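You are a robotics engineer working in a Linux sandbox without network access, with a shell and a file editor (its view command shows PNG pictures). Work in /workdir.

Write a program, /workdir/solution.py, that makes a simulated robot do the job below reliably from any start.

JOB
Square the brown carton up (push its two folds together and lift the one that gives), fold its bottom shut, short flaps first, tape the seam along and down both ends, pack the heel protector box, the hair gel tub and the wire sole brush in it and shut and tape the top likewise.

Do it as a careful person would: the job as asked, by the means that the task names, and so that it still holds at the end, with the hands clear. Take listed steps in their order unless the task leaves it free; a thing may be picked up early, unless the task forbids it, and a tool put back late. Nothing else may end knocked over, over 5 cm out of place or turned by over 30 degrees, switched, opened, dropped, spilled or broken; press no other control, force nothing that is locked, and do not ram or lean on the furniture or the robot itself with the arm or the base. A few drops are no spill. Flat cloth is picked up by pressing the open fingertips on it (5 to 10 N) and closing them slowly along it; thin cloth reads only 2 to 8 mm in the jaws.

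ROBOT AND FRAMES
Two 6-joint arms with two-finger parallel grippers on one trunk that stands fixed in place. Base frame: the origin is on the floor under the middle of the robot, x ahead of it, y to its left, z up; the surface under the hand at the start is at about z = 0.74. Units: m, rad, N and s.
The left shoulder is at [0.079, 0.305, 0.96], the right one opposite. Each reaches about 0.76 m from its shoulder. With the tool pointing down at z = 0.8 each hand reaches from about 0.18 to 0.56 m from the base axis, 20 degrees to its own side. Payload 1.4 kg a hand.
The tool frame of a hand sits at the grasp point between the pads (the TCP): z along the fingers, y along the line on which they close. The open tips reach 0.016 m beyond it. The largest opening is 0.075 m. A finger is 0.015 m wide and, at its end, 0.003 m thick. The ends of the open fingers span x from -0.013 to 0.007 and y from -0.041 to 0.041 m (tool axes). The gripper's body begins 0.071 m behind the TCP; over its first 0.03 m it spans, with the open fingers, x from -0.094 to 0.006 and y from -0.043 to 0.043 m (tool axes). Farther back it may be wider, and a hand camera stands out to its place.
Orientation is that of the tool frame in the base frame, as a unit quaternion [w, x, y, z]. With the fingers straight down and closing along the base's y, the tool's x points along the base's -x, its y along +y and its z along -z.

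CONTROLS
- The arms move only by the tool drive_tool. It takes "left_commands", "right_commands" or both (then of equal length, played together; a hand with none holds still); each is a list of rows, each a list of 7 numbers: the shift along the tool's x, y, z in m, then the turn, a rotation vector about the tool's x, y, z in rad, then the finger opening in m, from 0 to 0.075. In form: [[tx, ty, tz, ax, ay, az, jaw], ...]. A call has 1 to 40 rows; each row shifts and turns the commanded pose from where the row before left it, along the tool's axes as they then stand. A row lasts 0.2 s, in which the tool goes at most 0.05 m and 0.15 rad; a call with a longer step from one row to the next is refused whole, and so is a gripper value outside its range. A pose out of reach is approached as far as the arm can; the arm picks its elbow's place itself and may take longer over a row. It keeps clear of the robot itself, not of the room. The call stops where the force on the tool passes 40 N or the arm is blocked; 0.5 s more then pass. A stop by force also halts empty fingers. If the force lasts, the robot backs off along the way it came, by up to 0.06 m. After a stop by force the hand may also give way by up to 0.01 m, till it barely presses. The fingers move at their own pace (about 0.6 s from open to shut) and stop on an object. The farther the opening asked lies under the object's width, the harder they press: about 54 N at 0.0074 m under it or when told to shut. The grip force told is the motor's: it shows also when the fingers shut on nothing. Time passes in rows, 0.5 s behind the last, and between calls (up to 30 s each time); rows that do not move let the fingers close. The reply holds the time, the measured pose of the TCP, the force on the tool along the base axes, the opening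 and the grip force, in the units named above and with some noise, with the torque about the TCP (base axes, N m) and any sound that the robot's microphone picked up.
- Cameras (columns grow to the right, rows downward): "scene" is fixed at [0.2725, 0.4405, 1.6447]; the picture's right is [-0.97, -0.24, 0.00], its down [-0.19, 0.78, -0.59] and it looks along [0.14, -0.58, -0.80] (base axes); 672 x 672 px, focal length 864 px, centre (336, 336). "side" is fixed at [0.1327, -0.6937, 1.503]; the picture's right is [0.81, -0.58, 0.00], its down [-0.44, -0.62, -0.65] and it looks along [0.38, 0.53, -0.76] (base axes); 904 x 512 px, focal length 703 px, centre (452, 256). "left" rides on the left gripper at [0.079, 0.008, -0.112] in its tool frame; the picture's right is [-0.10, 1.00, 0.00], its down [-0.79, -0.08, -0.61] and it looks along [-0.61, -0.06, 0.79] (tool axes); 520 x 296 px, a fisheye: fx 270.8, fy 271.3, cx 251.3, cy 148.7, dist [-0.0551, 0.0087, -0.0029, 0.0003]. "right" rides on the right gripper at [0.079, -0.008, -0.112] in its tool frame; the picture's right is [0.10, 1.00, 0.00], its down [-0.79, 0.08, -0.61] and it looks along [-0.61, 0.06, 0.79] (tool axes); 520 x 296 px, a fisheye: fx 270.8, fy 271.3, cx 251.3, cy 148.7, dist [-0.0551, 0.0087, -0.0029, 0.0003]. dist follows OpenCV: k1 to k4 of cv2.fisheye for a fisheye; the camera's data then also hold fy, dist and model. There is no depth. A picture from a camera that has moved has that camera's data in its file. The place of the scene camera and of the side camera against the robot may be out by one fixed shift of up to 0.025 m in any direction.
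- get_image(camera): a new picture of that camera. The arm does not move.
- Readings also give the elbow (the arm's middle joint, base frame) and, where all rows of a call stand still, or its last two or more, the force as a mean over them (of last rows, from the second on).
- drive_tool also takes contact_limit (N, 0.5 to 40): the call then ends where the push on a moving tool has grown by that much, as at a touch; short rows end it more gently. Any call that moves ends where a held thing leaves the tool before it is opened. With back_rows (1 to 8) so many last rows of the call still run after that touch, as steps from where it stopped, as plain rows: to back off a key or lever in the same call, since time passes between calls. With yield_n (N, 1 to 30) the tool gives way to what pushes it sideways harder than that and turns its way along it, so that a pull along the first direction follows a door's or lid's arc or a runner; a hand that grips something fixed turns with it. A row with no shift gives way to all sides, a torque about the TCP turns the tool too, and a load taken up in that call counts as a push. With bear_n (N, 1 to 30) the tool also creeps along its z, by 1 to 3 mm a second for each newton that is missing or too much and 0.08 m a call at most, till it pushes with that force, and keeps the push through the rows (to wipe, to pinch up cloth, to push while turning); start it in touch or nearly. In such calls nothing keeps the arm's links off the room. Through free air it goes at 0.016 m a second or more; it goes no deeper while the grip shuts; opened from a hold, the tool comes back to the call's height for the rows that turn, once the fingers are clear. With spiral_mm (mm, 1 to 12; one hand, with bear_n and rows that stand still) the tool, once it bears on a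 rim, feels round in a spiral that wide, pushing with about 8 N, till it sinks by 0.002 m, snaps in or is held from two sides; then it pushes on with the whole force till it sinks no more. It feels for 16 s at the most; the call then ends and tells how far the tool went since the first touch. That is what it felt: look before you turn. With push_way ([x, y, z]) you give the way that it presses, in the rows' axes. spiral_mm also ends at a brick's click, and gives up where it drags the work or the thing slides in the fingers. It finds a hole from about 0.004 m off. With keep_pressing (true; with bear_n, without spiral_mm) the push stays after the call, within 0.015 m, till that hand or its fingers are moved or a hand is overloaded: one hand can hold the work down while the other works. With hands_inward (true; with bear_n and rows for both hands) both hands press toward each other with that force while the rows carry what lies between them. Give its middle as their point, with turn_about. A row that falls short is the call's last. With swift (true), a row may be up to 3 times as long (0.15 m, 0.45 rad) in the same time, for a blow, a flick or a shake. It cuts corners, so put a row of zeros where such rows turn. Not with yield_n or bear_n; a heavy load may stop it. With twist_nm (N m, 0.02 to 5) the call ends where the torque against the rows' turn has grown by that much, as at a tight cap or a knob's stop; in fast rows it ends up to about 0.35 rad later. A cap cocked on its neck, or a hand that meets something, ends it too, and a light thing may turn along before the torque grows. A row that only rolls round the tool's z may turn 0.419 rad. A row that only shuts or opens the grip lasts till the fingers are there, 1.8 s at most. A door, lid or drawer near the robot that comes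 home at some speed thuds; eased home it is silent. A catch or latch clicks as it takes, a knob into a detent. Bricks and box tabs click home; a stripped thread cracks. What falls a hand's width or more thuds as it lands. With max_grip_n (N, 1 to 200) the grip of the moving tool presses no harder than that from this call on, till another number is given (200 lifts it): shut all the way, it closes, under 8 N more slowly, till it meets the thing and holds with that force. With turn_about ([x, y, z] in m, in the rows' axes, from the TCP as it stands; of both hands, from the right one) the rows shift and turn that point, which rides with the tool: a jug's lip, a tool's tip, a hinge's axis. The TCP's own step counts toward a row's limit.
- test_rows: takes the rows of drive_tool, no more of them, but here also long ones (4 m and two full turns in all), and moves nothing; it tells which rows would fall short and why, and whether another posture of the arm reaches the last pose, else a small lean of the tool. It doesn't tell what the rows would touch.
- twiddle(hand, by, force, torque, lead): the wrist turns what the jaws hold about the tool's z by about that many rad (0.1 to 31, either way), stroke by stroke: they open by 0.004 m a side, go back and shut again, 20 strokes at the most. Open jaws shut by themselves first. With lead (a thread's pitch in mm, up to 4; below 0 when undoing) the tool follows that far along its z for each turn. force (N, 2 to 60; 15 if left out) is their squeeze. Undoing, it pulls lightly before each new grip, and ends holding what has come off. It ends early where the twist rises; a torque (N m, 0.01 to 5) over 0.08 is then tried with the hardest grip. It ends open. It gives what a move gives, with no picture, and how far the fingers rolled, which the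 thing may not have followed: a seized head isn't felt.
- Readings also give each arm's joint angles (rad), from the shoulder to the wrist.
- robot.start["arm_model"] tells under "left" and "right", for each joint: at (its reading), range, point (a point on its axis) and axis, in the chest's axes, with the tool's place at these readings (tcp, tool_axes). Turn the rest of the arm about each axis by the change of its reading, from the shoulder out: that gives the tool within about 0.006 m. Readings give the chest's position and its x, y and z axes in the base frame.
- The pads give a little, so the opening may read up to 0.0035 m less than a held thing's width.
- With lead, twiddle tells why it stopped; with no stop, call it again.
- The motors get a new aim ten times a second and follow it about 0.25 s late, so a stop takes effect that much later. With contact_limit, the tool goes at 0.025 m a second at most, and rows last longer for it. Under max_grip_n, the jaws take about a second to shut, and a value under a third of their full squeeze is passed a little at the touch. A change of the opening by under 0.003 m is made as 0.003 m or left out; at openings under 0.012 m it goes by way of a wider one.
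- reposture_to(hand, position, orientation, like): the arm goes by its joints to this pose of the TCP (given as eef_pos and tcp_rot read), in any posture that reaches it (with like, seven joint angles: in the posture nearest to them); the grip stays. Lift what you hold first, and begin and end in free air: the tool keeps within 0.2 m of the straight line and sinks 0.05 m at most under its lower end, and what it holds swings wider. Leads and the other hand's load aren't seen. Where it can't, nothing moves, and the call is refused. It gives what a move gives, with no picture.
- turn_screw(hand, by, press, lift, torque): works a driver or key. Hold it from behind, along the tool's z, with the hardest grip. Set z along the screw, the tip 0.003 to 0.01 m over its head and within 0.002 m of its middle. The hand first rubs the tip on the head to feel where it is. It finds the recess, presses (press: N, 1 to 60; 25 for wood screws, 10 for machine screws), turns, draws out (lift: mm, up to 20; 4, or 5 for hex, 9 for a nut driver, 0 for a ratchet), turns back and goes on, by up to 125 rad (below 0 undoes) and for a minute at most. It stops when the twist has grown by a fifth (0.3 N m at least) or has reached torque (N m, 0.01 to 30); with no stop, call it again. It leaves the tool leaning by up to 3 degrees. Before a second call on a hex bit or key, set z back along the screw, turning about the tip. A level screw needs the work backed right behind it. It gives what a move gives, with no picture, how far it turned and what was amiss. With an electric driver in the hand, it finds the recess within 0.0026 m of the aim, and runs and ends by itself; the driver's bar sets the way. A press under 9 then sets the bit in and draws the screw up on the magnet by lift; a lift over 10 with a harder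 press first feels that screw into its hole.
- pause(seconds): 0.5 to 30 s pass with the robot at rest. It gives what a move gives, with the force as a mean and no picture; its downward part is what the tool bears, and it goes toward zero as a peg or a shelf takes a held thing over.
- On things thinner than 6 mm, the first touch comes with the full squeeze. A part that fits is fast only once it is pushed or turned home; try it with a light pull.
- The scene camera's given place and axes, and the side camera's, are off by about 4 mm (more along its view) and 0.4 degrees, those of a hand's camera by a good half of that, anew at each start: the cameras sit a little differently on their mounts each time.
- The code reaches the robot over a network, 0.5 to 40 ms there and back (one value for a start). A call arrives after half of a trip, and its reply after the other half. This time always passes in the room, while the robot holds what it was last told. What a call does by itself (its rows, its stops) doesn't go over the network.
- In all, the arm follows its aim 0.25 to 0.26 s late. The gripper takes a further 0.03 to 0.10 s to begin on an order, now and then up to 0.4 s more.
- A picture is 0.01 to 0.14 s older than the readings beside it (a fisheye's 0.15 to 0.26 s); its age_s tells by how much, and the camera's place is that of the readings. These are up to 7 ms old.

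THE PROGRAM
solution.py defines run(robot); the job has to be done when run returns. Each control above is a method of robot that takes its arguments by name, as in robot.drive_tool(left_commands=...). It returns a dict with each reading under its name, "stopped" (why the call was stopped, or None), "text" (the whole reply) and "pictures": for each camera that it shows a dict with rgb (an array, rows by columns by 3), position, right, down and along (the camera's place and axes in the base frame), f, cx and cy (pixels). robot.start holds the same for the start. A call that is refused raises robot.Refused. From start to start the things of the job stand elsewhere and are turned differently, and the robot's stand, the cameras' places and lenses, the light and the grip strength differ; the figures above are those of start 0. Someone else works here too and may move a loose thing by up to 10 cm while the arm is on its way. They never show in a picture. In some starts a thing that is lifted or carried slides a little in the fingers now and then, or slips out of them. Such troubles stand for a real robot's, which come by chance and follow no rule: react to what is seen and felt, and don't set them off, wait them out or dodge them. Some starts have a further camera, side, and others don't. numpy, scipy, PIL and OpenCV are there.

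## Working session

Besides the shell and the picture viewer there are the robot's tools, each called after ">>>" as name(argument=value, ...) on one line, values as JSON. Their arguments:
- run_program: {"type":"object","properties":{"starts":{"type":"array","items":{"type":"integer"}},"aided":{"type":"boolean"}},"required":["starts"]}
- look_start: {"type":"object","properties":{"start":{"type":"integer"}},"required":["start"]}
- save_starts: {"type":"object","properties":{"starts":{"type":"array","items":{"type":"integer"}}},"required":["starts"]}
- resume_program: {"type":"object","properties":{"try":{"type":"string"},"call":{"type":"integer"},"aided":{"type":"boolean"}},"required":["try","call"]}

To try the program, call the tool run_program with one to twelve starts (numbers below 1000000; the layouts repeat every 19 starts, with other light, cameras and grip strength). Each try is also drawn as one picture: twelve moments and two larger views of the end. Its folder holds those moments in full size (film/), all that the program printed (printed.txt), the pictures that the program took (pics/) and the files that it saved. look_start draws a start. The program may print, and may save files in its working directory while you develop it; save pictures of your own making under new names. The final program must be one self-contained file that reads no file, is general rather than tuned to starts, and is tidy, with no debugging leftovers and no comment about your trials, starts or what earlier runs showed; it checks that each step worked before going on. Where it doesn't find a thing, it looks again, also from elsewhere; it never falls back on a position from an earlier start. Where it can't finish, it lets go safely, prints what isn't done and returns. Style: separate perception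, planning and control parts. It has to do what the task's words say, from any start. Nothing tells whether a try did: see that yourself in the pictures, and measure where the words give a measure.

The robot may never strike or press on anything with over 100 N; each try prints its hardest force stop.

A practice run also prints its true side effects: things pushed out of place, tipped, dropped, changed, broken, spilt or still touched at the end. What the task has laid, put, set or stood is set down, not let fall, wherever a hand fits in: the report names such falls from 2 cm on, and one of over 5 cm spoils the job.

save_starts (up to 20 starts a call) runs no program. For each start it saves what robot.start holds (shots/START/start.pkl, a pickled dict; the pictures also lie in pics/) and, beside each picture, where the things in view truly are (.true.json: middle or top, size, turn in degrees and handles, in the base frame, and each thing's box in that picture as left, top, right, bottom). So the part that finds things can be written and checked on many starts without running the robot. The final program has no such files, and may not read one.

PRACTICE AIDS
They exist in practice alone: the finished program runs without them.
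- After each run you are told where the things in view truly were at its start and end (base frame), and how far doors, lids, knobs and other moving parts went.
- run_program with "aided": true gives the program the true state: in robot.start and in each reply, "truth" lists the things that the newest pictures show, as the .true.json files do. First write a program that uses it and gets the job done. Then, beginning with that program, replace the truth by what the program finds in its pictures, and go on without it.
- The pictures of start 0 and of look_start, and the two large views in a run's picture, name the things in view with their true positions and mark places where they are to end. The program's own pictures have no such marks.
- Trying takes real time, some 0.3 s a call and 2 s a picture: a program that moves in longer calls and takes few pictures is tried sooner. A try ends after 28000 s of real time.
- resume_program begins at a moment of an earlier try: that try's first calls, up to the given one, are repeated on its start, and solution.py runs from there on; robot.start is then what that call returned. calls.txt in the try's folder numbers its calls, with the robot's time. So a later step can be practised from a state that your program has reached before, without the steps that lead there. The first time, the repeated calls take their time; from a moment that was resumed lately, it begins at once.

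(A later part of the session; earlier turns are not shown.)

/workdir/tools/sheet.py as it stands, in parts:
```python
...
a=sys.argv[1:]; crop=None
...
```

```bash
cd /workdir; cat src/dbg.py exp/close.py exp/h1.py exp/g1.py exp/g2.py tools/mk.sh tools/lib.py tools/layouts.py tools/sheet.py
```

```text
# ---- development helpers
import pickle, sys, os, json
np.set_printoptions(precision=4, suppress=True, linewidth=200)
MEM={}
def _key(r):
    return '/workdir/states/'+'_'.join(str(v) for v in [r['time_s'],*r['left_eef_pos'],*r['right_eef_pos']])+'.pkl'
def mark(rig,tag=''):
    """remember the bookkeeping so that a try can be resumed here"""
    rig.rest(); MEM['n']=rig.robot.n
    pickle.dump(dict(arms=[{k:v for k,v in a.__dict__.items() if k not in ('kin','body','pose','force','moment','width','q')} for a in rig.arms],mem=MEM),open(_key(rig.reply),'wb'))
    print('MARK',tag,'t',rig.reply['time_s'],'call',rig.robot.n)
class Counter:
    def __init__(s,r): s._r=r; s.n=0; s.start=r.start; s.Refused=r.Refused
    def __getattr__(s,k):
        f=getattr(s._r,k)
        def g(**kw):
            s.n+=1
            return f(**kw)
        return g
def get_rig(robot):
    robot=Counter(robot)
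    rig=Rig(robot, robot.start.get('arm_model') or pickle.load(open('/workdir/shots/0/start.pkl','rb'))['arm_model'])
    r=robot.start; now=np.array([r['time_s'],*r['left_eef_pos'],*r['right_eef_pos']])
    cand=sorted((np.linalg.norm((np.array(f[:-4].split('_'),float)-now)*([0.002]+[1]*6)),-os.path.getmtime('/workdir/states/'+f),f) for f in os.listdir('/workdir/states'))
    if r['time_s']>0: print('resume at',now,'nearest',cand[0][0])
    if r['time_s']>0 and cand[0][0]<0.03:
        d=pickle.load(open('/workdir/states/'+cand[0][2],'rb'))
        if 'arms' in d:
            for a,v in zip(rig.arms,d['arms']): a.__dict__.update(v)
        else:
            for a,t,j in zip(rig.arms,d['told'],d['jaw']): a.told=t; a.aim=t; a.jaw=j
        MEM.update(d['mem']); robot.n=MEM.get('n',0)
    return rig
def tip_pose(p,R):
    return pose(np.array(p)-0.016*R[:,2],R)
def flat_frame(th):
    c=th['brown carton']
    return pose([c['centre'][0],c['centre'][1],0.74],rot(Z*c['yaw']*DEG))
def things(reply):
    t=reply.get('truth')
    if t is None: return {}
    if isinstance(t,dict): t=t.get('things',t)
    return {x['name']:x for x in t}
def tr(rig, names=None):
    th=things(rig.reply)
    out=[]
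    c=th.get('brown carton')
    w=th.get('brown carton left wall') or th.get('brown carton right wall')
    if w and w['now']>60: out.append(box_str(th))
    elif c: out.append(f"C{c['centre']} y{c['yaw']:.0f} t{c['tilt']}".replace(', ',' '))
    g=lambda n: f"{th['brown carton '+n]['now']:.0f}" if 'brown carton '+n in th else '?'
    if th:
        out.append('W '+g('left wall')+' '+g('right wall'))
        for e in ('bottom','top'): out.append(e[0]+' '+' '.join(g(f'{s} {e} flap') for s in ('left','right','front','back')))
    for n in names or []:
        if n in th: out.append(f"{n.split()[-1]} {th[n]['centre']} y{th[n]['yaw']} t{th[n].get('tilt')}".replace(', ',' '))
    return '|'.join(out)
def I(v,k=1): return '('+' '.join(f'{x*k:.0f}' for x in v)+')'
def st(rig, tag, arms=None, names=None):
    s=f"[{tag}] "
    for a in (rig.arms if arms is None else arms):
        d=a.pose[:3,3]-a.aim[:3,3]
        s+=f"{a.side[0].upper()}{I(a.pose[:3,3],1000)} lag{I(d,1000)} F{I(a.force)} "
    extra=[v for k,v in rig.reply.items() if 'sound' in k or 'heard' in k or 'micro' in k]
    print(s+tr(rig,names), ('STOP '+str(rig.reply['stopped'])[:80]) if rig.reply.get('stopped') else '', extra or '')
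_n=[0]
def snap(rig, tag, *cams):
    for c in cams:
        r=rig.robot.get_image(camera=c)
        if 'truth' in r: rig.reply=dict(rig.reply, truth=r['truth'])
        p=r['pictures'][c]
        _n[0]+=1
        cv2.imwrite(f"s{_n[0]:03d}_{tag}_{c}.png", p['rgb'][:,:,::-1])
        pickle.dump(dict(pic=p, truth=things(r), q={a.side:a.q for a in rig.arms}, pose={a.side:a.pose for a in rig.arms}), open(f"s{_n[0]:03d}_{tag}_{c}.pkl",'wb'))

LOG=[]
_follow=Rig.follow
def _logged(self,*a,**k):
    for arm,p in a[0].items():
        m=min(arm.kin.margin(arm.loaded(*(s if isinstance(s,tuple) else (s,NO_FORCE)))) for s in p)
        if m<0.01: print('!!MARGIN',arm.side,round(m,3))
    r=_follow(self,*a,**k)
    extra=[l for l in self.reply['text'].split('\n') if not l.startswith(('time_s','left_','right_','chest','left joints allow','right joints allow'))]
    if extra: print('   TEXT',' | '.join(extra)[:300])
    LOG.append(dict(t=self.reply['time_s'],stop=r,truth=things(self.reply),**{x.side:dict(told=x.told.copy(),aim=x.aim.copy(),text=self.reply['text'],pose=x.pose.copy(),q=x.q.copy(),F=x.force.copy(),M=x.moment.copy(),w=x.width) for x in self.arms}))
    with open('log.pkl','ab') as f: pickle.dump(LOG[-1],f)
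    return r
Rig.follow=_logged
def load_log(d):
    out=[]
    with open(d+'/log.pkl','rb') as f:
        while True:
            try: out.append(pickle.load(f))
            except EOFError: return out

def true_carton(th):
    NAMES={0:'right',1:'front',2:'left',3:'back'}
    g=lambda n: th.get('brown carton'+n)
    w=g(' left wall') or g(' right wall')
    ang=w['now'] if w else 180-g(' back wall')['now'] if g(' back wall') else 90
    c=Carton(np.eye(4),(ang-90)*DEG); A=[];B=[]
    for s,n in NAMES.items():
        t=g('' if n=='front' else f' {n} wall')
        if t: A.append(apply(c.wall(s),[0,0.0018,0])); B.append(t['centre'])
        for e,en in ((-1,'bottom'),(1,'top')):
            t=g(f' {n} {en} flap')
            if t: A.append(c.flap(s,e)[:3,3]); B.append(t['pivot']); c.flaps[e][s]=t['now']*DEG
    A=np.array(A);B=np.array(B)
    if len(A)<3: return None
    R=Rotation.align_vectors(B-B.mean(0),A-A.mean(0))[0].as_matrix()
    c.frame=pose(B.mean(0)-R@A.mean(0),R)
    return c
def box_str(th):
    c=true_carton(th)
    return '?' if c is None else f"box{I(c.frame[:3,3],1000)} yaw{yaw_of(c.frame)/DEG:.0f} up{I(c.frame[:3,2],100)}"
def true_blocks(th, carton=True, skip=()):
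    out=[Block(pose([0.75,0,0.69]),(1.0,2.4,0.1))]
    for n,t in th.items():
        if 'size' in t and 'centre' in t and not n.startswith('brown') and n not in skip:
            out.append(Block(pose(t['centre'],rot(Z*t['yaw']*DEG)),t['size']))
    if carton and true_carton(th): out+=list(true_carton(th).panels().values())
    return out
def see(rig,cams=('scene','side')):
    """merge what the fixed cameras truly show into MEM['th']"""
    th={k:v for k,v in MEM.get('th',{}).items() if not k.startswith('brown')}
    for c in cams:
        try: th.update(things(rig.robot.get_image(camera=c)))
        except rig.robot.Refused: pass
    MEM['th']=th; rig.reply=dict(rig.reply,truth=list(th.values()))
    return th
def why(arm,stages,jaw,k=3):
    """which stage, ball and block bind the best reachable candidates"""
    m=np.min([arm.margin(s.poses,s.push) for s in stages],0); ok=np.flatnonzero(m>0.05)
    if not len(ok): print('no reach; best',m.max(),[round(float(arm.margin(s.poses,s.push).max()),2) for s in stages]); return
    B=[arm.body.balls(arm.kin.joints(s.poses[ok]),arm.held(jaw)) for s in stages]
    room=np.array([s.space.room(b) for s,b in zip(stages,B)])
    for j in np.argsort(-room.min(0))[:k]:
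        i=room[:,j].argmin(); d=stages[i].space.distances(B[i][j]); w=np.unravel_index(d.argmin(),d.shape)
        print(' z',I(stages[i].poses[ok[j]][:3,2],100),'x',I(stages[i].poses[ok[j]][:3,0],100),'rooms',I(room[:,j],1000),'ball,block',int(w[0]),int(w[1]),I([d.min()],1000))
RIGHT,FAR,LEFT,NEAR=range(4)
def space(carton, blocks, touched=(), balls=None, also=()):
    p=carton.panels()
    return Obstacles(list(blocks)+[b for k,b in p.items() if k not in touched], balls, [p[k] for k in touched]+list(also))
def plan_fold(arm, carton, blocks, side, angles, along=0.0, radius=0.05, force=lambda a:0.0, balls=None, state=None, jaw=0.0, turns=TURNS, cost=0.0, least=0.0):
    stages=[]
    for i,a in enumerate([angles[0]]+list(angles)):
        c=(state(a) if state else carton).folded({side:a}); F=c.flap(side,1); n=F[:3,1]
        x=along*np.sign(F[:3,0]@(c.frame[:3,0] if side%2 else c.frame[:3,1]))
        p=apply(F,[x,Carton.CARD+(0.02 if i==0 else 0),radius])
        stages.append(Stage(touching(p,n,turns,jaw),space(c,blocks,[(side,1),(side,0)]+[(k,1) for k in range(4) if c.flaps[1][k]>80*DEG and a>70*DEG and k!=side],None if balls is None else balls[min(i,len(balls)-1)],[c.folded({side:max(c.flaps[1][side]*0,a-25*DEG)}).panels()[side,1]]),-n*force(a)*(i>0)))
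        into=-turns[:,:,2]@n; cost=cost+np.where(into<-0.3,np.inf,2*np.maximum(0,0.25-into)/len(angles))
    return choose(arm,stages,jaw,cost,least)
def balls_of(arm,path,jaw=0.0): return [arm.balls(T,jaw) for T,_ in path]
def plan_hold(R,c,blocks,balls=None):
    u,f=c.frame[:3,0],c.frame[:3,1]
    c1=c.folded({LEFT:93*DEG,RIGHT:93*DEG}); turns=turns_about(u); off=np.repeat([-0.02,-0.01,0,0.01],len(turns)); turns=np.tile(turns,(4,1,1))
    top=apply(c.frame,[0,0,Carton.HINGE[0]+Carton.CARD])+np.outer(off,f)
    c2=c1.folded({NEAR:45*DEG}); T=[(0,1),(2,1)]
    def space(cc,blocks,T): return Obstacles(blocks+[b for k,b in cc.panels().items() if k not in T],balls)
    stg=[Stage(touching(top+Z*h,Z,turns,OPEN),space(cc,blocks,T),-Z*p) for h,cc,p in ((0.04,c1,0),(-0.006,c1,1),(-0.006,c2,1))]
    out=choose(R,stg,OPEN,0.5*(1+turns[:,2,2])); print('hold',R.note,end=' ')
    if out is None: why(R,stg,OPEN,1)
    return out
def plan_long(L,R,c,blocks,hold):
    c1=c.folded({LEFT:93*DEG,RIGHT:93*DEG}); rb=balls_of(R,hold,OPEN)
    near=plan_fold(L,c1,blocks,NEAR,np.array([0,15,30,45,60,75,90])*DEG,along=-0.04,force=lambda a:3+2*a,balls=[rb[2]]*5+[None]); print('near',L.note,end=' ')
    c3=c1.folded({NEAR:90*DEG})
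    far=plan_fold(R,c3,blocks,FAR,np.array([0,15,30,45,60,75,90])*DEG,along=0.03,force=lambda a:3+2*a,balls=balls_of(L,near)[-1:]); print('far',R.note)
    return near,far
def plan_seam(L,c,blocks,x=-0.055,jaw=0.05,push=16):
    c=c.folded(dict.fromkeys(range(4),90*DEG)); f=c.frame[:3,1]
    turns=np.concatenate([turns_about(rot(Z*a*DEG)@f) for a in range(-40,41,10)])
    top=apply(c.frame,[x,0,Carton.HINGE[1]+Carton.CARD])
    stg=[Stage(touching(top,Z,turns,jaw),space(c,blocks,[(k,1) for k in range(4)]),-Z*push)]
    return choose(L,stg,jaw,1-np.abs(turns[:,:,1]@f)+2*np.abs(turns[:,:,2]@c.frame[:3,0]-0.65))
def plan_crease(arm,c,blocks,side,depth=0.03):
    W=c.wall(side); n=W[:3,1]; f=c.frame[:3,1]
    turns=turns_about(n); off=np.repeat([-0.04,-0.03,-0.02,-0.01,0,0.01],len(turns)); turns=np.tile(turns,(6,1,1))
    cc=c.folded({side:120*DEG}); sp=Obstacles(blocks+[b for k,b in cc.panels().items() if k not in ((side,1),(side,0))])
    at=lambda inward,h: pose(apply(W,[0,-inward,Carton.HINGE[0]+h])+np.outer(off,f)-turns@TIP,turns)
    out=choose(arm,[Stage(at(*k),sp) for k in ((0.014,0.055),(0.014,-depth),(0.0,-depth))],0.055,0.3*(1+turns[:,2,2])); print('crease',arm.note,end=' ')
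    return out
def plan_both_long(L,R,c,blocks,A=np.array([0,15,30,45,60,75,90])*DEG):
    both=lambda a: c.folded({NEAR:a,FAR:a,LEFT:90*DEG,RIGHT:90*DEG}); force=lambda a: 3+2*a
    far=plan_fold(R,c,blocks,FAR,A,state=both,radius=0.045,force=force); print('far',R.note,end=' ')
    near=plan_fold(L,c,blocks,NEAR,A,state=both,radius=0.045,force=force,balls=balls_of(R,far),least=-0.01); print('near',L.note)
    return near,far
def plan_roll(arm,c,blocks,side,angles=np.array([0,15,30,45,60,76])*DEG,push=8):
    """pinch a long flap near its left end and turn it in"""
    u=c.frame[:3,0]; s=np.sign(c.flap(side,1)[:3,0]@u)
    psi=np.arange(30,131,5)*DEG
    z=np.outer(np.sin(psi),X*s)-np.outer(np.cos(psi),Z)
    holds=pose((-s*0.078,Carton.CARD/2,0.047),np.concatenate([axes(z,Y),axes(z,-Y)]))
    back=holds@pose(-Z*0.055); stages=[]
    for a,h,p in [(angles[0],back,0)]+[(a,holds,push) for a in angles]+[(angles[-1],back,0)]:
        cc=c.folded({side:a,LEFT:90*DEG,RIGHT:90*DEG})
        sp=Obstacles(blocks+[b for k,b in cc.panels().items() if k not in ((side,1),(LEFT,1),(LEFT,0))])
        stages.append(Stage(cc.flap(side,1)@h,sp,-Z*p))
    out=choose(arm,stages,0.01,np.tile(np.abs(psi-75*DEG),2)*0.3); print('roll',side,arm.note,end=' ')
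    if out is None: why(arm,stages,0.01,1)
    return out
def plan_second(R,c,blocks,side,balls):
    c=c.folded({LEFT:90*DEG,RIGHT:90*DEG,4-side:76*DEG})
    out=plan_fold(R,c,blocks,side,np.array([0,12,24,36,48,60,75,90])*DEG,along=0.01,radius=0.052,force=lambda a:min(7,3+12*a),balls=[balls],cost=1.0+TURNS[:,:,0]@c.frame[:3,1]); print('second',R.note)
    return out
def plan_near_again(L,c,blocks,balls,jaw=0.045):
    """push the near flap shut with the fingers that will then straddle the seam"""
    c=c.folded({LEFT:90*DEG,RIGHT:90*DEG,FAR:90*DEG}); f=c.frame[:3,1]; u=c.frame[:3,0]
    turns=np.concatenate([turns_about(rot(Z*a*DEG)@f) for a in range(-40,41,10)])
    cost=1-np.abs(turns[:,:,1]@f)+2*np.abs(turns[:,:,2]@u-0.65)
    out=plan_fold(L,c,blocks,NEAR,np.array([20,35,50,65,80,90])*DEG,along=-0.05,radius=0.047,force=lambda a:3*a,balls=[balls],turns=turns,cost=cost); print('again',L.note)
    return out
def plan_clamp(L,c,blocks,x=-0.05,push=16):
    """close both long flaps with one hand"""
    u,f=c.frame[:3,0],c.frame[:3,1]; turns=turns_about(f); stages=[]
    for a,h,p in ((48,0.03,0),(48,0,4),(60,0,10),(75,0,13),(90,0,push)):
        cc=c.folded({LEFT:90*DEG,RIGHT:90*DEG,NEAR:a*DEG,FAR:a*DEG})
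        top=apply(c.frame,[x,0,Carton.HINGE[1]+Carton.CARD+0.047*math.cos(a*DEG)+h])
        stages.append(Stage(touching(top,Z,turns,0.05),space(cc,blocks,[(k,1) for k in range(4)]),-Z*p))
    out=choose(L,stages,0.06,2*np.abs(turns[:,:,2]@u-0.65)); print('clamp',L.note)
    return out
def run(robot):
    rig=get_rig(robot); L,R=rig.arms; p=MEM['p']
    th=see(rig); c=true_carton(th).upright(); B=true_blocks(th,False); A=lambda c: B+list(c.panels().values())
    rig.move(R,shifted(R.pose,c.frame[:3,1]*0.03+Z*0.05)); c=true_carton(see(rig)).upright()
    far=plan_second(R,c.folded({FAR:0}),B,FAR,L.balls()); print(I(far[0][0][:3,2],100),I(far[0][0][:3,0],100))
    rig.travel(R,far[1][0],A(c),jaw=SHUT)
    for k in (2,4,6,8):
        rig.creep({R:far[k:k+2] if k<8 else [far[8]]*2}); st(rig,f'far{k}',[R])
    R.trim*=0; rig.move(R,*[T for T,_ in far[7:3:-1]],shifted(far[4][0],Z*0.05),speed=0.08)
    rig.move(L,p[5][0],p[4][0],speed=0.05); rig.grip(L,0.02); L.point=FINGERTIP; rig.move(L,p[4][0]@pose(-Z*0.055),speed=0.06)
    rig.move(R,shifted(R.aim,vec(-0.03,-0.15,0.03)))
    c=true_carton(see(rig)).upright(); st(rig,'letgo',[])
    n=plan_clamp(L,c,B)
    rig.travel(L,n[0][0],A(c),jaw=0.062); rig.settle(L)
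    for s,j in zip(n[1:],(0.06,0.048,0.038,0.034)):
        rig.move(L,s,jaw=j,speed=0.04); st(rig,'clamp',[L])
    mark(rig); snap(rig,'shut','scene','left')
def gun_frame(th):
    g=th['red tape gun']
    return pose(g['centre'],rot(Z*g['yaw']*DEG))
def run(robot):
    rig=get_rig(robot); L,R=rig.arms
    C=flat_frame(things(robot.start)); MEM['C']=C
    G=pose([0.48,-0.496,0.769],rot(Z*6*DEG))
    nat=pose([-0.062,-0.0177,0.0],hand()); rev=pose([-0.045,-0.0177,-0.002],hand(math.pi))
    up=lambda T,h: shifted(T,Z*h)
    rig.glide(R,up(G@nat,0.1)); rig.move(R,G@nat); rig.settle(R,G@nat); snap(rig,'nat','right')
    rig.grip(R,SHUT); st(rig,'grip',[R],['red tape gun']); print(R.width)
    G2=pose([0.47,-0.54,0.769],rot(Z*62*DEG))
    rig.move(R,up(G@nat,0.04)); rig.rest(); st(rig,'lift',[R],['red tape gun']); print(R.force,R.moment)
    rig.move(R,up(G2@nat,0.04),G2@nat); rig.grip(R,OPEN); st(rig,'put',[R],['red tape gun'])
    G2=gun_frame(things(rig.reply)); print(R.kin.margin(G2@rev))
    rig.move(R,up(R.told,0.08)); rig.glide(R,up(G2@rev,0.08)); rig.move(R,G2@rev); rig.settle(R,G2@rev); snap(rig,'rev','right')
    rig.grip(R,SHUT); st(rig,'grip',[R],['red tape gun']); print(R.width)
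    MEM['hold']=inverse(R.pose)@gun_frame(things(rig.reply))
    rig.move(R,up(R.told,0.12)); rig.rest(); st(rig,'lift',[R],['red tape gun']); print(R.force,R.moment)
    T=pose([0.47,-0.17,1.0],axes(X,Y)); print(T[:3,:3], R.kin.joints(T))
    rig.move(R,shifted(R.told,vec(-0.05,0,0.08)))
    rig.glide(R,T); rig.rest(); st(rig,'hang',[R],['red tape gun']); print(R.force,R.moment,R.width)
    mark(rig)
    snap(rig,'hang','scene','right','side')
ROLLER=vec(0.1415,-0.0505,0)
def run(robot):
    rig=get_rig(robot); L,R=rig.arms
    hold=MEM['hold']; C=MEM['C']
    R.weight=4.0; R.weight_at=apply(hold,[0.015,0,0]); R.point=apply(hold,ROLLER)
    def gun(p,travel,tilt):
        t=vec(math.cos(travel),math.sin(travel),0); side=np.cross(Z,t)
        G=rot(side*tilt)@np.column_stack([-Z,-t,np.cross(-Z,-t)])
        return pose(p-G@ROLLER,G)@inverse(hold)
    p=vec(0.50,-0.29,0.80); tr_=100*DEG; t=vec(math.cos(tr_),math.sin(tr_),0)
    N=['red tape gun']
    rig.glide(L,pose([0.36,0.3,0.95],hand()))
    rig.reposture(R,gun(p,tr_,25*DEG)); rig.rest(); st(rig,'above',[R],N); print(gap(R.pose,R.aim), R.kin.margin(R.aim), R.q-R.kin.joints(R.told))
    mark(rig)
    p[2]=0.762
    f=-Z*12
    rig.move(R,gun(p,tr_,25*DEG),(gun(p,tr_,25*DEG),f),speed=0.05); rig.rest(); st(rig,'press',[R],N)
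    for k in range(3):
        p=p+t*0.03
        rig.move(R,(gun(p,tr_,25*DEG),f),speed=0.05); st(rig,'draw',[R],N)
    snap(rig,'drawn','scene'); mark(rig)
    for a in (0,-25,-45,-60):
        rig.move(R,(gun(p,tr_,a*DEG),f*0.4),speed=0.05); st(rig,f'tilt{a}',[R],N)
    snap(rig,'tilt','scene')
    rig.move(R,gun(p+Z*0.06,tr_,-40*DEG),speed=0.05); st(rig,'up',[R],N)
    snap(rig,'up','scene')
#!/bin/bash
# usage: mk.sh exp/foo.py  -> builds an experiment as solution.py
cd /workdir
cat $(ls src/[a-c]_*.py src/[a-c][0-9]_*.py 2>/dev/null | sort) src/dbg.py "$@" > solution.py
python3 -m py_compile solution.py
import glob as _g
for _f in sorted(_g.glob('/workdir/src/[a-d]*_*.py'))+['/workdir/src/dbg.py']:
    exec(compile(open(_f).read(),_f,'exec'))
def start(i): return pickle.load(open(f'/workdir/shots/{i}/start.pkl','rb'))
_s=start(0)
KIN={s:Kinematics(_s['arm_model'][s],np.array(_s['chest position'])) for s in SIDES}
BODY={s:Body(KIN[s]) for s in SIDES}
exec(open('/workdir/tools/lib.py').read())
import glob
def truth(i):
    th={}
    for f in sorted(glob.glob(f'/workdir/shots/{i}/pics/*.true.json')):
        d=json.load(open(f)); d=d.get('things',d) if isinstance(d,dict) else d
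        th.update({t['name']:t for t in d})
    return th
if __name__=='__main__':
    S=300; tiles=[]
    for i in range(19):
        th=truth(i); im=np.full((230,400,3),255,np.uint8)
        px=lambda p:(int(150-p[1]*S+0),int(225-(p[0]-0.2)*S))
        def rect(c,s,yaw,col):
            R=rot(Z*yaw*DEG)[:2,:2]; P=[px(np.array(c[:2])+R@(np.array(k)*s[:2]/2)) for k in ((1,1),(1,-1),(-1,-1),(-1,1))]
            cv2.polylines(im,[np.array(P)],True,col,1,cv2.LINE_AA)
        for x in (0.25,0.4,0.6): cv2.line(im,px((x,0.5)),px((x,-0.9)),(220,220,220))
        for y in (0.3,0,-0.3): cv2.line(im,px((0.2,y)),px((0.9,y)),(220,220,220))
        for n,t in th.items():
            if n=='brown carton':
                F=flat_frame(th); rect(apply(F,[0.065,0,0]),np.array([0.33,0.228]),t['yaw'],(0,90,160)); cv2.circle(im,px(apply(F,[0,-0.08,0])),3,(0,90,160),-1)
            elif not n.startswith('brown') and 'size' in t: rect(t['centre'],np.array(t['size']),t['yaw'],(0,0,200) if 'gun' in n else (0,0,0))
        cv2.putText(im,str(i),(4,16),0,0.6,(0,0,0),1); cv2.rectangle(im,(0,0),(399,229),(0,0,0)); tiles.append(im)
        if i<2: print([(n,t.get('size')) for n,t in th.items() if not n.startswith('brown')])
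    tiles.append(tiles[0]*0)
    cv2.imwrite('/workdir/tmp/a.png',np.vstack([np.hstack(tiles[k:k+4]) for k in range(0,20,4)]))
"""sheet.py out.png cols width files... [crop=x0,y0,x1,y1]"""
import sys, cv2, numpy as np, os
a=sys.argv[1:]; crop=None
if a[-1].startswith('crop='): crop=list(map(int,a.pop()[5:].split(',')))
out,cols,w=a[0],int(a[1]),int(a[2])
ims=[]
for f in a[3:]:
    im=cv2.imread(f)
    if crop: im=im[crop[1]:crop[3],crop[0]:crop[2]]
    im=cv2.resize(im,(w,int(im.shape[0]*w/im.shape[1])),interpolation=cv2.INTER_AREA if w<im.shape[1] else cv2.INTER_CUBIC)
    cv2.putText(im,os.path.basename(f)[:-4],(4,16),0,0.5,(0,255,255),1,cv2.LINE_AA)
    ims.append(im)
rows=[]
for k in range(0,len(ims),cols):
    r=ims[k:k+cols]; h=max(i.shape[0] for i in r)
    r=[np.pad(i,((0,h-i.shape[0]),(0,0),(0,0))) for i in r]
    r=np.hstack(r); rows.append(np.pad(r,((0,0),(0,cols*w-r.shape[1]),(0,0))))
cv2.imwrite(out,np.vstack(rows))
```

View /workdir/start0/pics/000_scene.png

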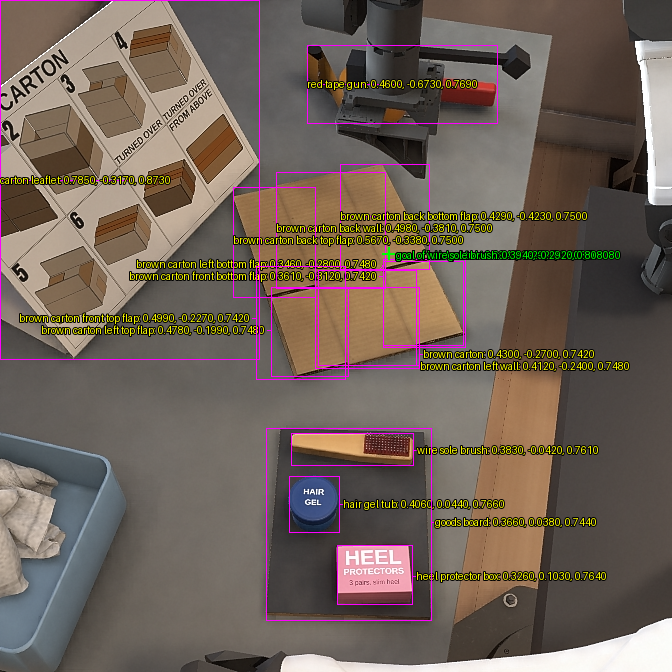

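```bash
cd /workdir; ls runs | tail -5; ls runs/031_start15 runs/031_start15/film; cat runs/031_start15/printed.txt; python3 - <<'E'
import json
d=json.load(open('/workdir/shots/15/pics/000_scene.true.json')) if False else None
import glob
for f in sorted(glob.glob('/workdir/shots/15/pics/*.true.json'))[:4]:
    print(f)
f=sorted(glob.glob('/workdir/shots/15/pics/*scene*.true.json'))[0]
d=json.load(open(f))
d=d.get('things',d) if isinstance(d,dict) else d
for t in d: print(t)
E
```

```text
027_start15
028_start15
029_start15
030_start15
031_start15
runs/031_start15:
calls.txt
film
film.png
log.pkl
pics
printed.txt
s001_shut_scene.pkl
s001_shut_scene.png
s002_shut_left.pkl
s002_shut_left.png
solution.py

runs/031_start15/film:
00_168s.png
01_179s.png
02_189s.png
03_189s.png
04_200s.png
05_200s.png
06_201s.png
07_214s.png
08_221s.png
09_221s.png
10_232s.png
11_232s.png
resume at [199.8      0.3673  -0.0505   0.9071   0.4635  -0.0989   0.9405] nearest 0.0001999999999999849
second (0.15, 0.0023, 0.0026)
(31 0 -95) (-92 26 -30)
[far2] R(464 -107 962) lag(-8 -3 -6) F(5 3 4) box(424 -117 854) yaw-67 up(-1 -0 -100)|W 90 90|b 89 89 80 34|t -0 0 1 -2  
[far4] R(460 -108 960) lag(7 3 1) F(8 3 4) box(424 -117 854) yaw-67 up(-0 0 -100)|W 90 90|b 89 89 80 37|t -0 0 1 -2  
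[far6] R(447 -113 945) lag(9 5 7) F(4 2 5) box(424 -117 854) yaw-67 up(0 -0 -100)|W 90 90|b 89 89 80 60|t -0 0 1 -2  
[far8] R(454 -110 937) lag(19 9 14) F(6 3 12) box(423 -117 854) yaw-67 up(-0 -0 -100)|W 90 90|b 89 89 80 60|t -0 0 1 -2  
[letgo] box(426 -120 854) yaw-63 up(0 0 -100)|W 88 88|b 88 86 46 30|t -0 0 1 1  
clamp (0.9, 0.0301, 0.0302)
[clamp] L(390 -58 942) lag(-7 6 -10) F(-0 0 3) box(429 -118 854) yaw-64 up(0 0 -100)|W 88 88|b 88 86 52 30|t -0 0 1 2  
[clamp] L(376 -56 923) lag(-21 8 -21) F(0 -1 9) box(438 -112 854) yaw-67 up(0 0 -100)|W 88 88|b 88 86 52 30|t -0 0 -0 2  
[clamp] L(373 -58 921) lag(-24 7 -11) F(1 -1 15) box(441 -111 854) yaw-67 up(0 0 -100)|W 88 88|b 89 86 42 30|t -0 0 -2 2  
   TEXT stopped in row 2 (left hand): the held thing left the tool; the commanded pose is now the measured one
[clamp] L(371 -64 921) lag(0 0 0) F(-5 4 -2) box(445 -110 854) yaw-66 up(-0 -0 -100)|W 89 89|b 95 86 35 30|t -0 0 -1 1 STOP stopped in row 2 (left hand): the held thing left the tool; the commanded pose i 
MARK  t 231.9 call 116
/workdir/shots/15/pics/000_left.true.json
/workdir/shots/15/pics/000_right.true.json
/workdir/shots/15/pics/000_scene.true.json
/workdir/shots/15/pics/000_side.true.json
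{'name': 'brown carton', 'centre': [0.442, -0.12, 0.742], 'size': [0.2, 0.096, 0.004], 'yaw': -86.0, 'tilt': 0, 'foot_top_z': [0.74, 0.743]}
{'name': 'heel protector box', 'centre': [0.568, 0.175, 0.764], 'size': [0.075, 0.05, 0.032], 'yaw': 72.0, 'tilt': 0, 'foot_top_z': [0.748, 0.78], 'box': [314, 237, 346, 275]}
{'name': 'brown carton inside', 'top': [0.4, -0.123, 0.808], 'size': [0.188, 0.118], 'yaw': -86.0}
{'name': 'hair gel tub', 'centre': [0.475, 0.141, 0.766], 'size': [0.054, 0.054, 0.037], 'yaw': 69.0, 'tilt': 0, 'foot_top_z': [0.748, 0.785], 'box': [272, 260, 303, 292]}
{'name': 'wire sole brush', 'centre': [0.416, 0.207, 0.761], 'size': [0.14, 0.03, 0.026], 'yaw': 66.0, 'tilt': 0, 'foot_top_z': [0.748, 0.774]}
{'name': 'brown carton left bottom flap', 'centre': [0.362, -0.09, 0.748], 'handles': [[0.339, -0.112, 0.749]], 'moves': 'turns', 'axis': [0.06, -1.0, 0.03], 'pivot': [0.396, -0.088, 0.748], 'now': 0.0, 'shut_open': [90.0, 0.0], 'box': [234, 355, 314, 424]}
{'name': 'brown carton front bottom flap', 'centre': [0.361, -0.125, 0.742], 'handles': [[0.334, -0.095, 0.742]], 'moves': 'turns', 'axis': [-0.06, 1.0, 0.0], 'pivot': [0.394, -0.123, 0.742], 'now': 0.0, 'shut_open': [90.0, 0.0], 'box': [232, 371, 311, 467]}
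{'name': 'brown carton left wall', 'centre': [0.44, -0.085, 0.748], 'moves': 'turns', 'axis': [-1.0, -0.06, 0.0], 'pivot': [0.444, -0.15, 0.748], 'now': 2.0, 'shut_open': [90.0, 0.0], 'box': [275, 336, 373, 406]}
{'name': 'goods board', 'centre': [0.492, 0.177, 0.744], 'size': [0.17, 0.22, 0.008], 'yaw': 69.0, 'tilt': 0, 'foot_top_z': [0.74, 0.748], 'box': [222, 247, 356, 306]}
{'name': 'brown carton back bottom flap', 'centre': [0.369, -0.255, 0.75], 'handles': [[0.346, -0.289, 0.75]], 'moves': 'turns', 'axis': [0.06, -1.0, 0.0], 'pivot': [0.402, -0.253, 0.75], 'now': 0.0, 'shut_open': [90.0, 0.0], 'box': [267, 409, 394, 547]}
{'name': 'brown carton right bottom flap', 'centre': [0.375, -0.29, 0.744], 'handles': [[0.349, -0.271, 0.743]], 'moves': 'turns', 'axis': [-0.06, 1.0, -0.03], 'pivot': [0.408, -0.288, 0.744], 'now': -0.0, 'shut_open': [90.0, 0.0], 'box': [344, 522, 394, 547]}
{'name': 'brown carton back wall', 'centre': [0.45, -0.25, 0.75], 'moves': 'turns', 'axis': [-1.0, -0.06, 0.0], 'pivot': [0.457, -0.35, 0.748], 'now': 178.0, 'shut_open': [90.0, 0.0], 'box': [312, 384, 467, 524]}
{'name': 'brown carton left top flap', 'centre': [0.517, -0.08, 0.748], 'handles': [[0.542, -0.079, 0.748]], 'moves': 'turns', 'axis': [-0.06, 1.0, -0.03], 'pivot': [0.484, -0.082, 0.748], 'now': 0.0, 'shut_open': [90.0, 0.0], 'box': [330, 325, 412, 385]}
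{'name': 'brown carton front top flap', 'centre': [0.523, -0.115, 0.742], 'handles': [[0.548, -0.113, 0.742]], 'moves': 'turns', 'axis': [0.06, -1.0, 0.0], 'pivot': [0.49, -0.117, 0.742], 'now': 0.0, 'shut_open': [90.0, 0.0], 'box': [369, 327, 413, 385]}
{'name': 'brown carton right wall', 'centre': [0.452, -0.285, 0.744], 'moves': 'turns', 'axis': [-1.0, -0.06, 0.0], 'pivot': [0.448, -0.22, 0.743], 'now': 2.0, 'shut_open': [90.0, 0.0], 'box': [397, 492, 464, 524]}
{'name': 'brown carton back top flap', 'centre': [0.531, -0.245, 0.75], 'handles': [[0.556, -0.243, 0.75]], 'moves': 'turns', 'axis': [-0.06, 1.0, 0.0], 'pivot': [0.498, -0.247, 0.75], 'now': 0.0, 'shut_open': [90.0, 0.0], 'box': [377, 370, 509, 487]}
```

```bash
cd /workdir; python3 - <<'E'
import json,glob
f=sorted(glob.glob('/workdir/shots/15/pics/*side*.true.json'))[0]
d=json.load(open(f))
d=d.get('things',d) if isinstance(d,dict) else d
for t in d:
    if not t['name'].startswith('brown'): print(t)
E
python3 tools/sheet.py tmp/a.png 2 700 runs/031_start15/s001_shut_scene.png shots/15/pics/000_side.png
```

```text
{'name': 'heel protector box', 'centre': [0.568, 0.175, 0.764], 'size': [0.075, 0.05, 0.032], 'yaw': 72.0, 'tilt': 0, 'foot_top_z': [0.748, 0.78], 'box': [329, 292, 371, 328]}
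{'name': 'hair gel tub', 'centre': [0.475, 0.141, 0.766], 'size': [0.054, 0.054, 0.037], 'yaw': 69.0, 'tilt': 0, 'foot_top_z': [0.748, 0.785], 'box': [383, 297, 408, 324]}
{'name': 'wire sole brush', 'centre': [0.416, 0.207, 0.761], 'size': [0.14, 0.03, 0.026], 'yaw': 66.0, 'tilt': 0, 'foot_top_z': [0.748, 0.774], 'box': [377, 321, 434, 360]}
{'name': 'goods board', 'centre': [0.492, 0.177, 0.744], 'size': [0.17, 0.22, 0.008], 'yaw': 69.0, 'tilt': 0, 'foot_top_z': [0.74, 0.748], 'box': [319, 288, 445, 371]}
```

View /workdir/tmp/a.png

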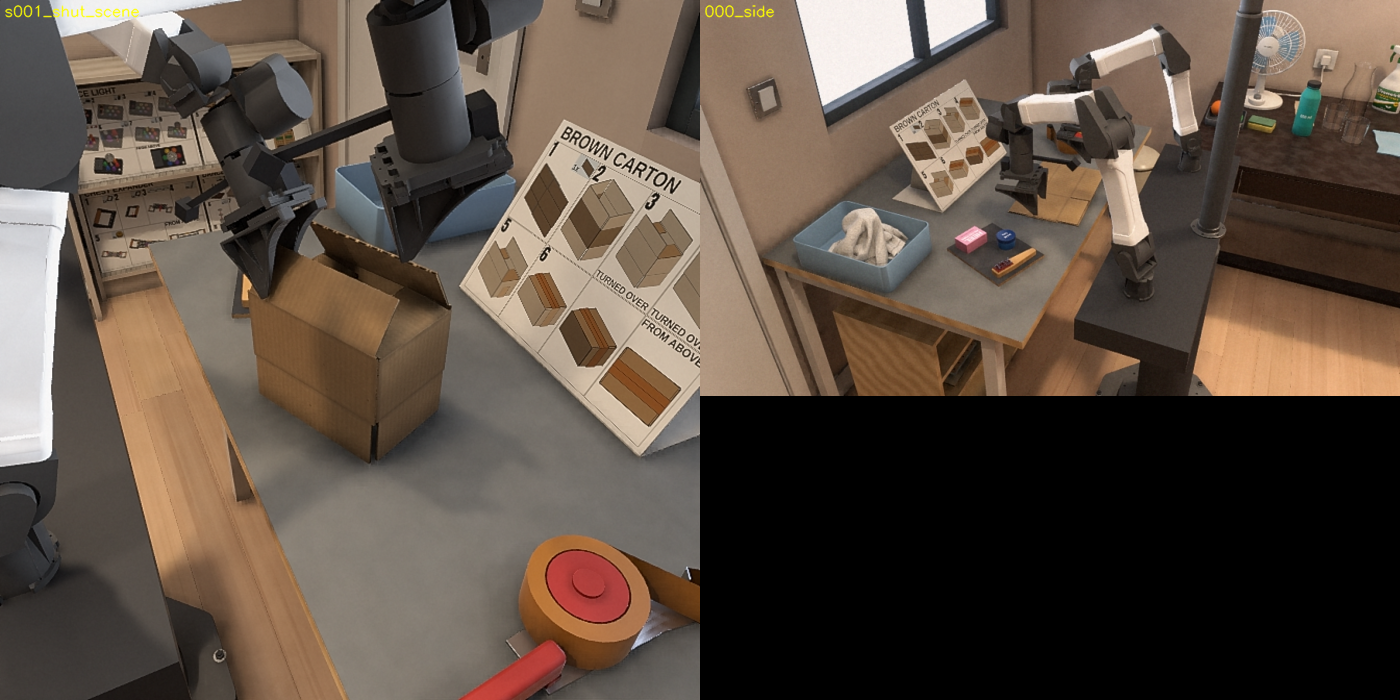

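```bash
cd /workdir; ls runs/012_start15/*.png runs/01[3-6]_start15/*.png; grep -c . runs/030_start15/calls.txt; tail -3 runs/031_start15/calls.txt | cut -c1-300
```

```text
runs/012_start15/film.png
runs/012_start15/s001_nat_right.png
runs/012_start15/s002_rev_right.png
runs/012_start15/s003_hang_scene.png
runs/012_start15/s004_hang_right.png
runs/012_start15/s005_hang_side.png
runs/013_start15/film.png
runs/013_start15/s001_above_left.png
runs/013_start15/s002_above_scene.png
runs/013_start15/s003_drawn_left.png
runs/013_start15/s004_drawn_scene.png
runs/013_start15/s005_tilt_left.png
runs/013_start15/s006_tilt_scene.png
runs/013_start15/s007_up_left.png
runs/013_start15/s008_up_scene.png
runs/014_start15/film.png
runs/014_start15/s001_drawn_scene.png
runs/014_start15/s002_tilt_scene.png
runs/014_start15/s003_up_scene.png
runs/015_start15/film.png
runs/015_start15/s001_a_scene.png
runs/015_start15/s002_sq_scene.png
runs/015_start15/s003_sq_side.png
runs/015_start15/s004_up_scene.png
runs/015_start15/s005_up_side.png
runs/016_start15/film.png
runs/016_start15/s001_a_scene.png
runs/016_start15/s002_sq_scene.png
runs/016_start15/s003_sq_side.png
runs/016_start15/s004_up_scene.png
runs/016_start15/s005_up_side.png
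181
192 231.9 s pause
193 232.0 s get_image
194 232.1 s get_image
```

```bash
cd /workdir; python3 tools/sheet.py tmp/a.png 3 520 runs/012_start15/s002_rev_right.png runs/012_start15/s004_hang_right.png runs/012_start15/s001_nat_right.png runs/012_start15/s003_hang_scene.png runs/014_start15/s001_drawn_scene.png runs/014_start15/s002_tilt_scene.png
```

```text
(no output)
```

View /workdir/tmp/a.png

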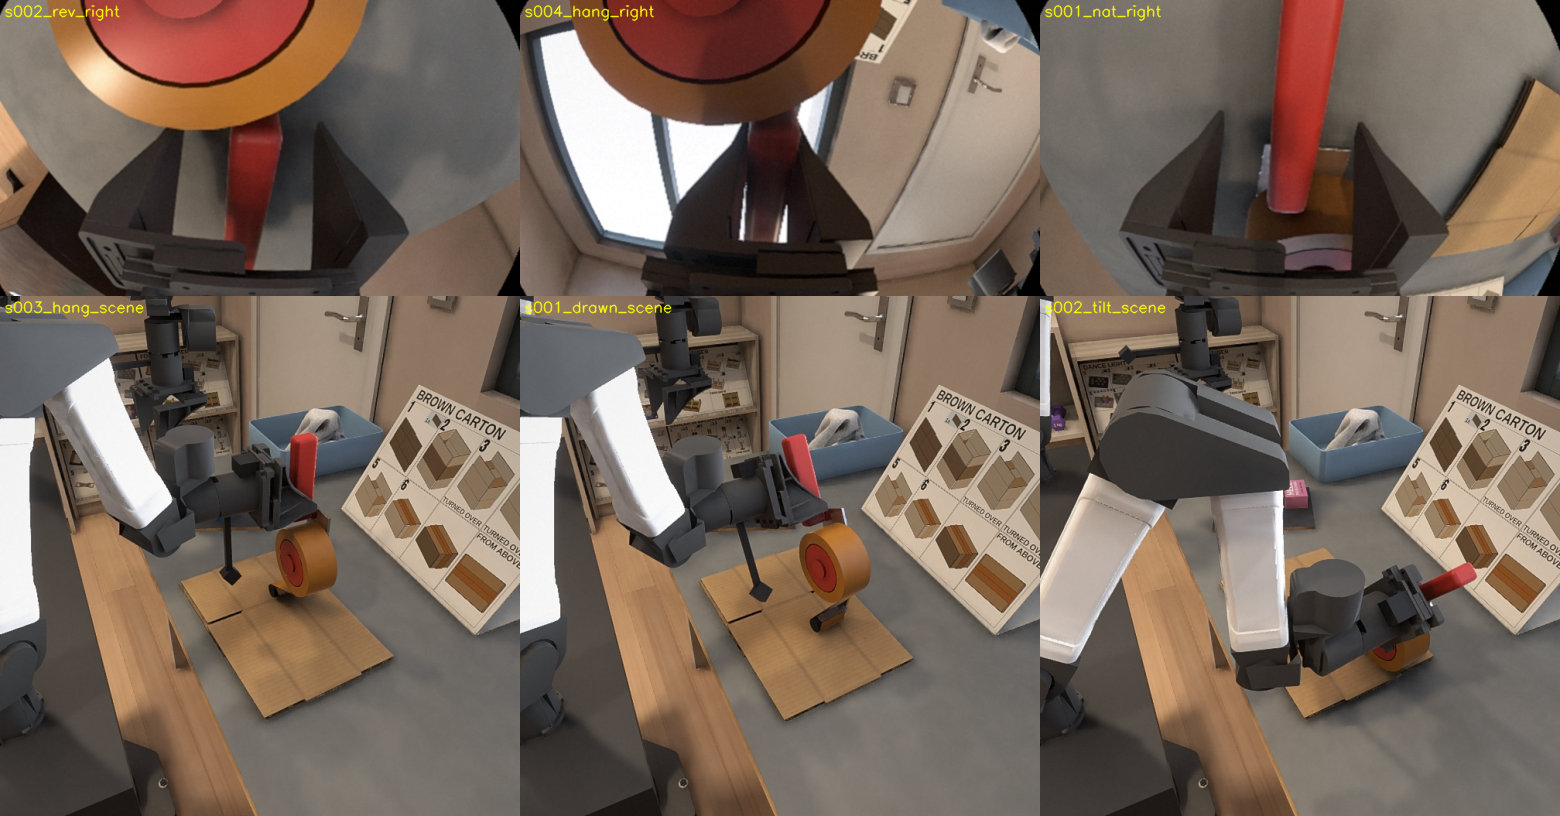

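```bash
cd /workdir; ls runs/013_start15/*.png >/dev/null; python3 - <<'E'
import cv2,numpy as np,glob
ims=[]
for f,c in (('runs/014_start15/s001_drawn_scene.png',(310,330,470,490)),('runs/012_start15/s003_hang_scene.png',(300,280,460,440)),('runs/031_start15/s001_shut_scene.png',(512,500,672,660))):
    im=cv2.imread(f)[c[1]:c[3],c[0]:c[2]]; ims.append(cv2.resize(im,(480,480),interpolation=cv2.INTER_CUBIC))
cv2.imwrite('tmp/a.png',np.hstack(ims))
E
python3 tools/sheet.py tmp/b.png 5 300 $(for i in 1 2 3 5 6 7 8 9 10 11; do echo shots/$i/pics/000_scene.png; done)
```

```text
(no output)
```

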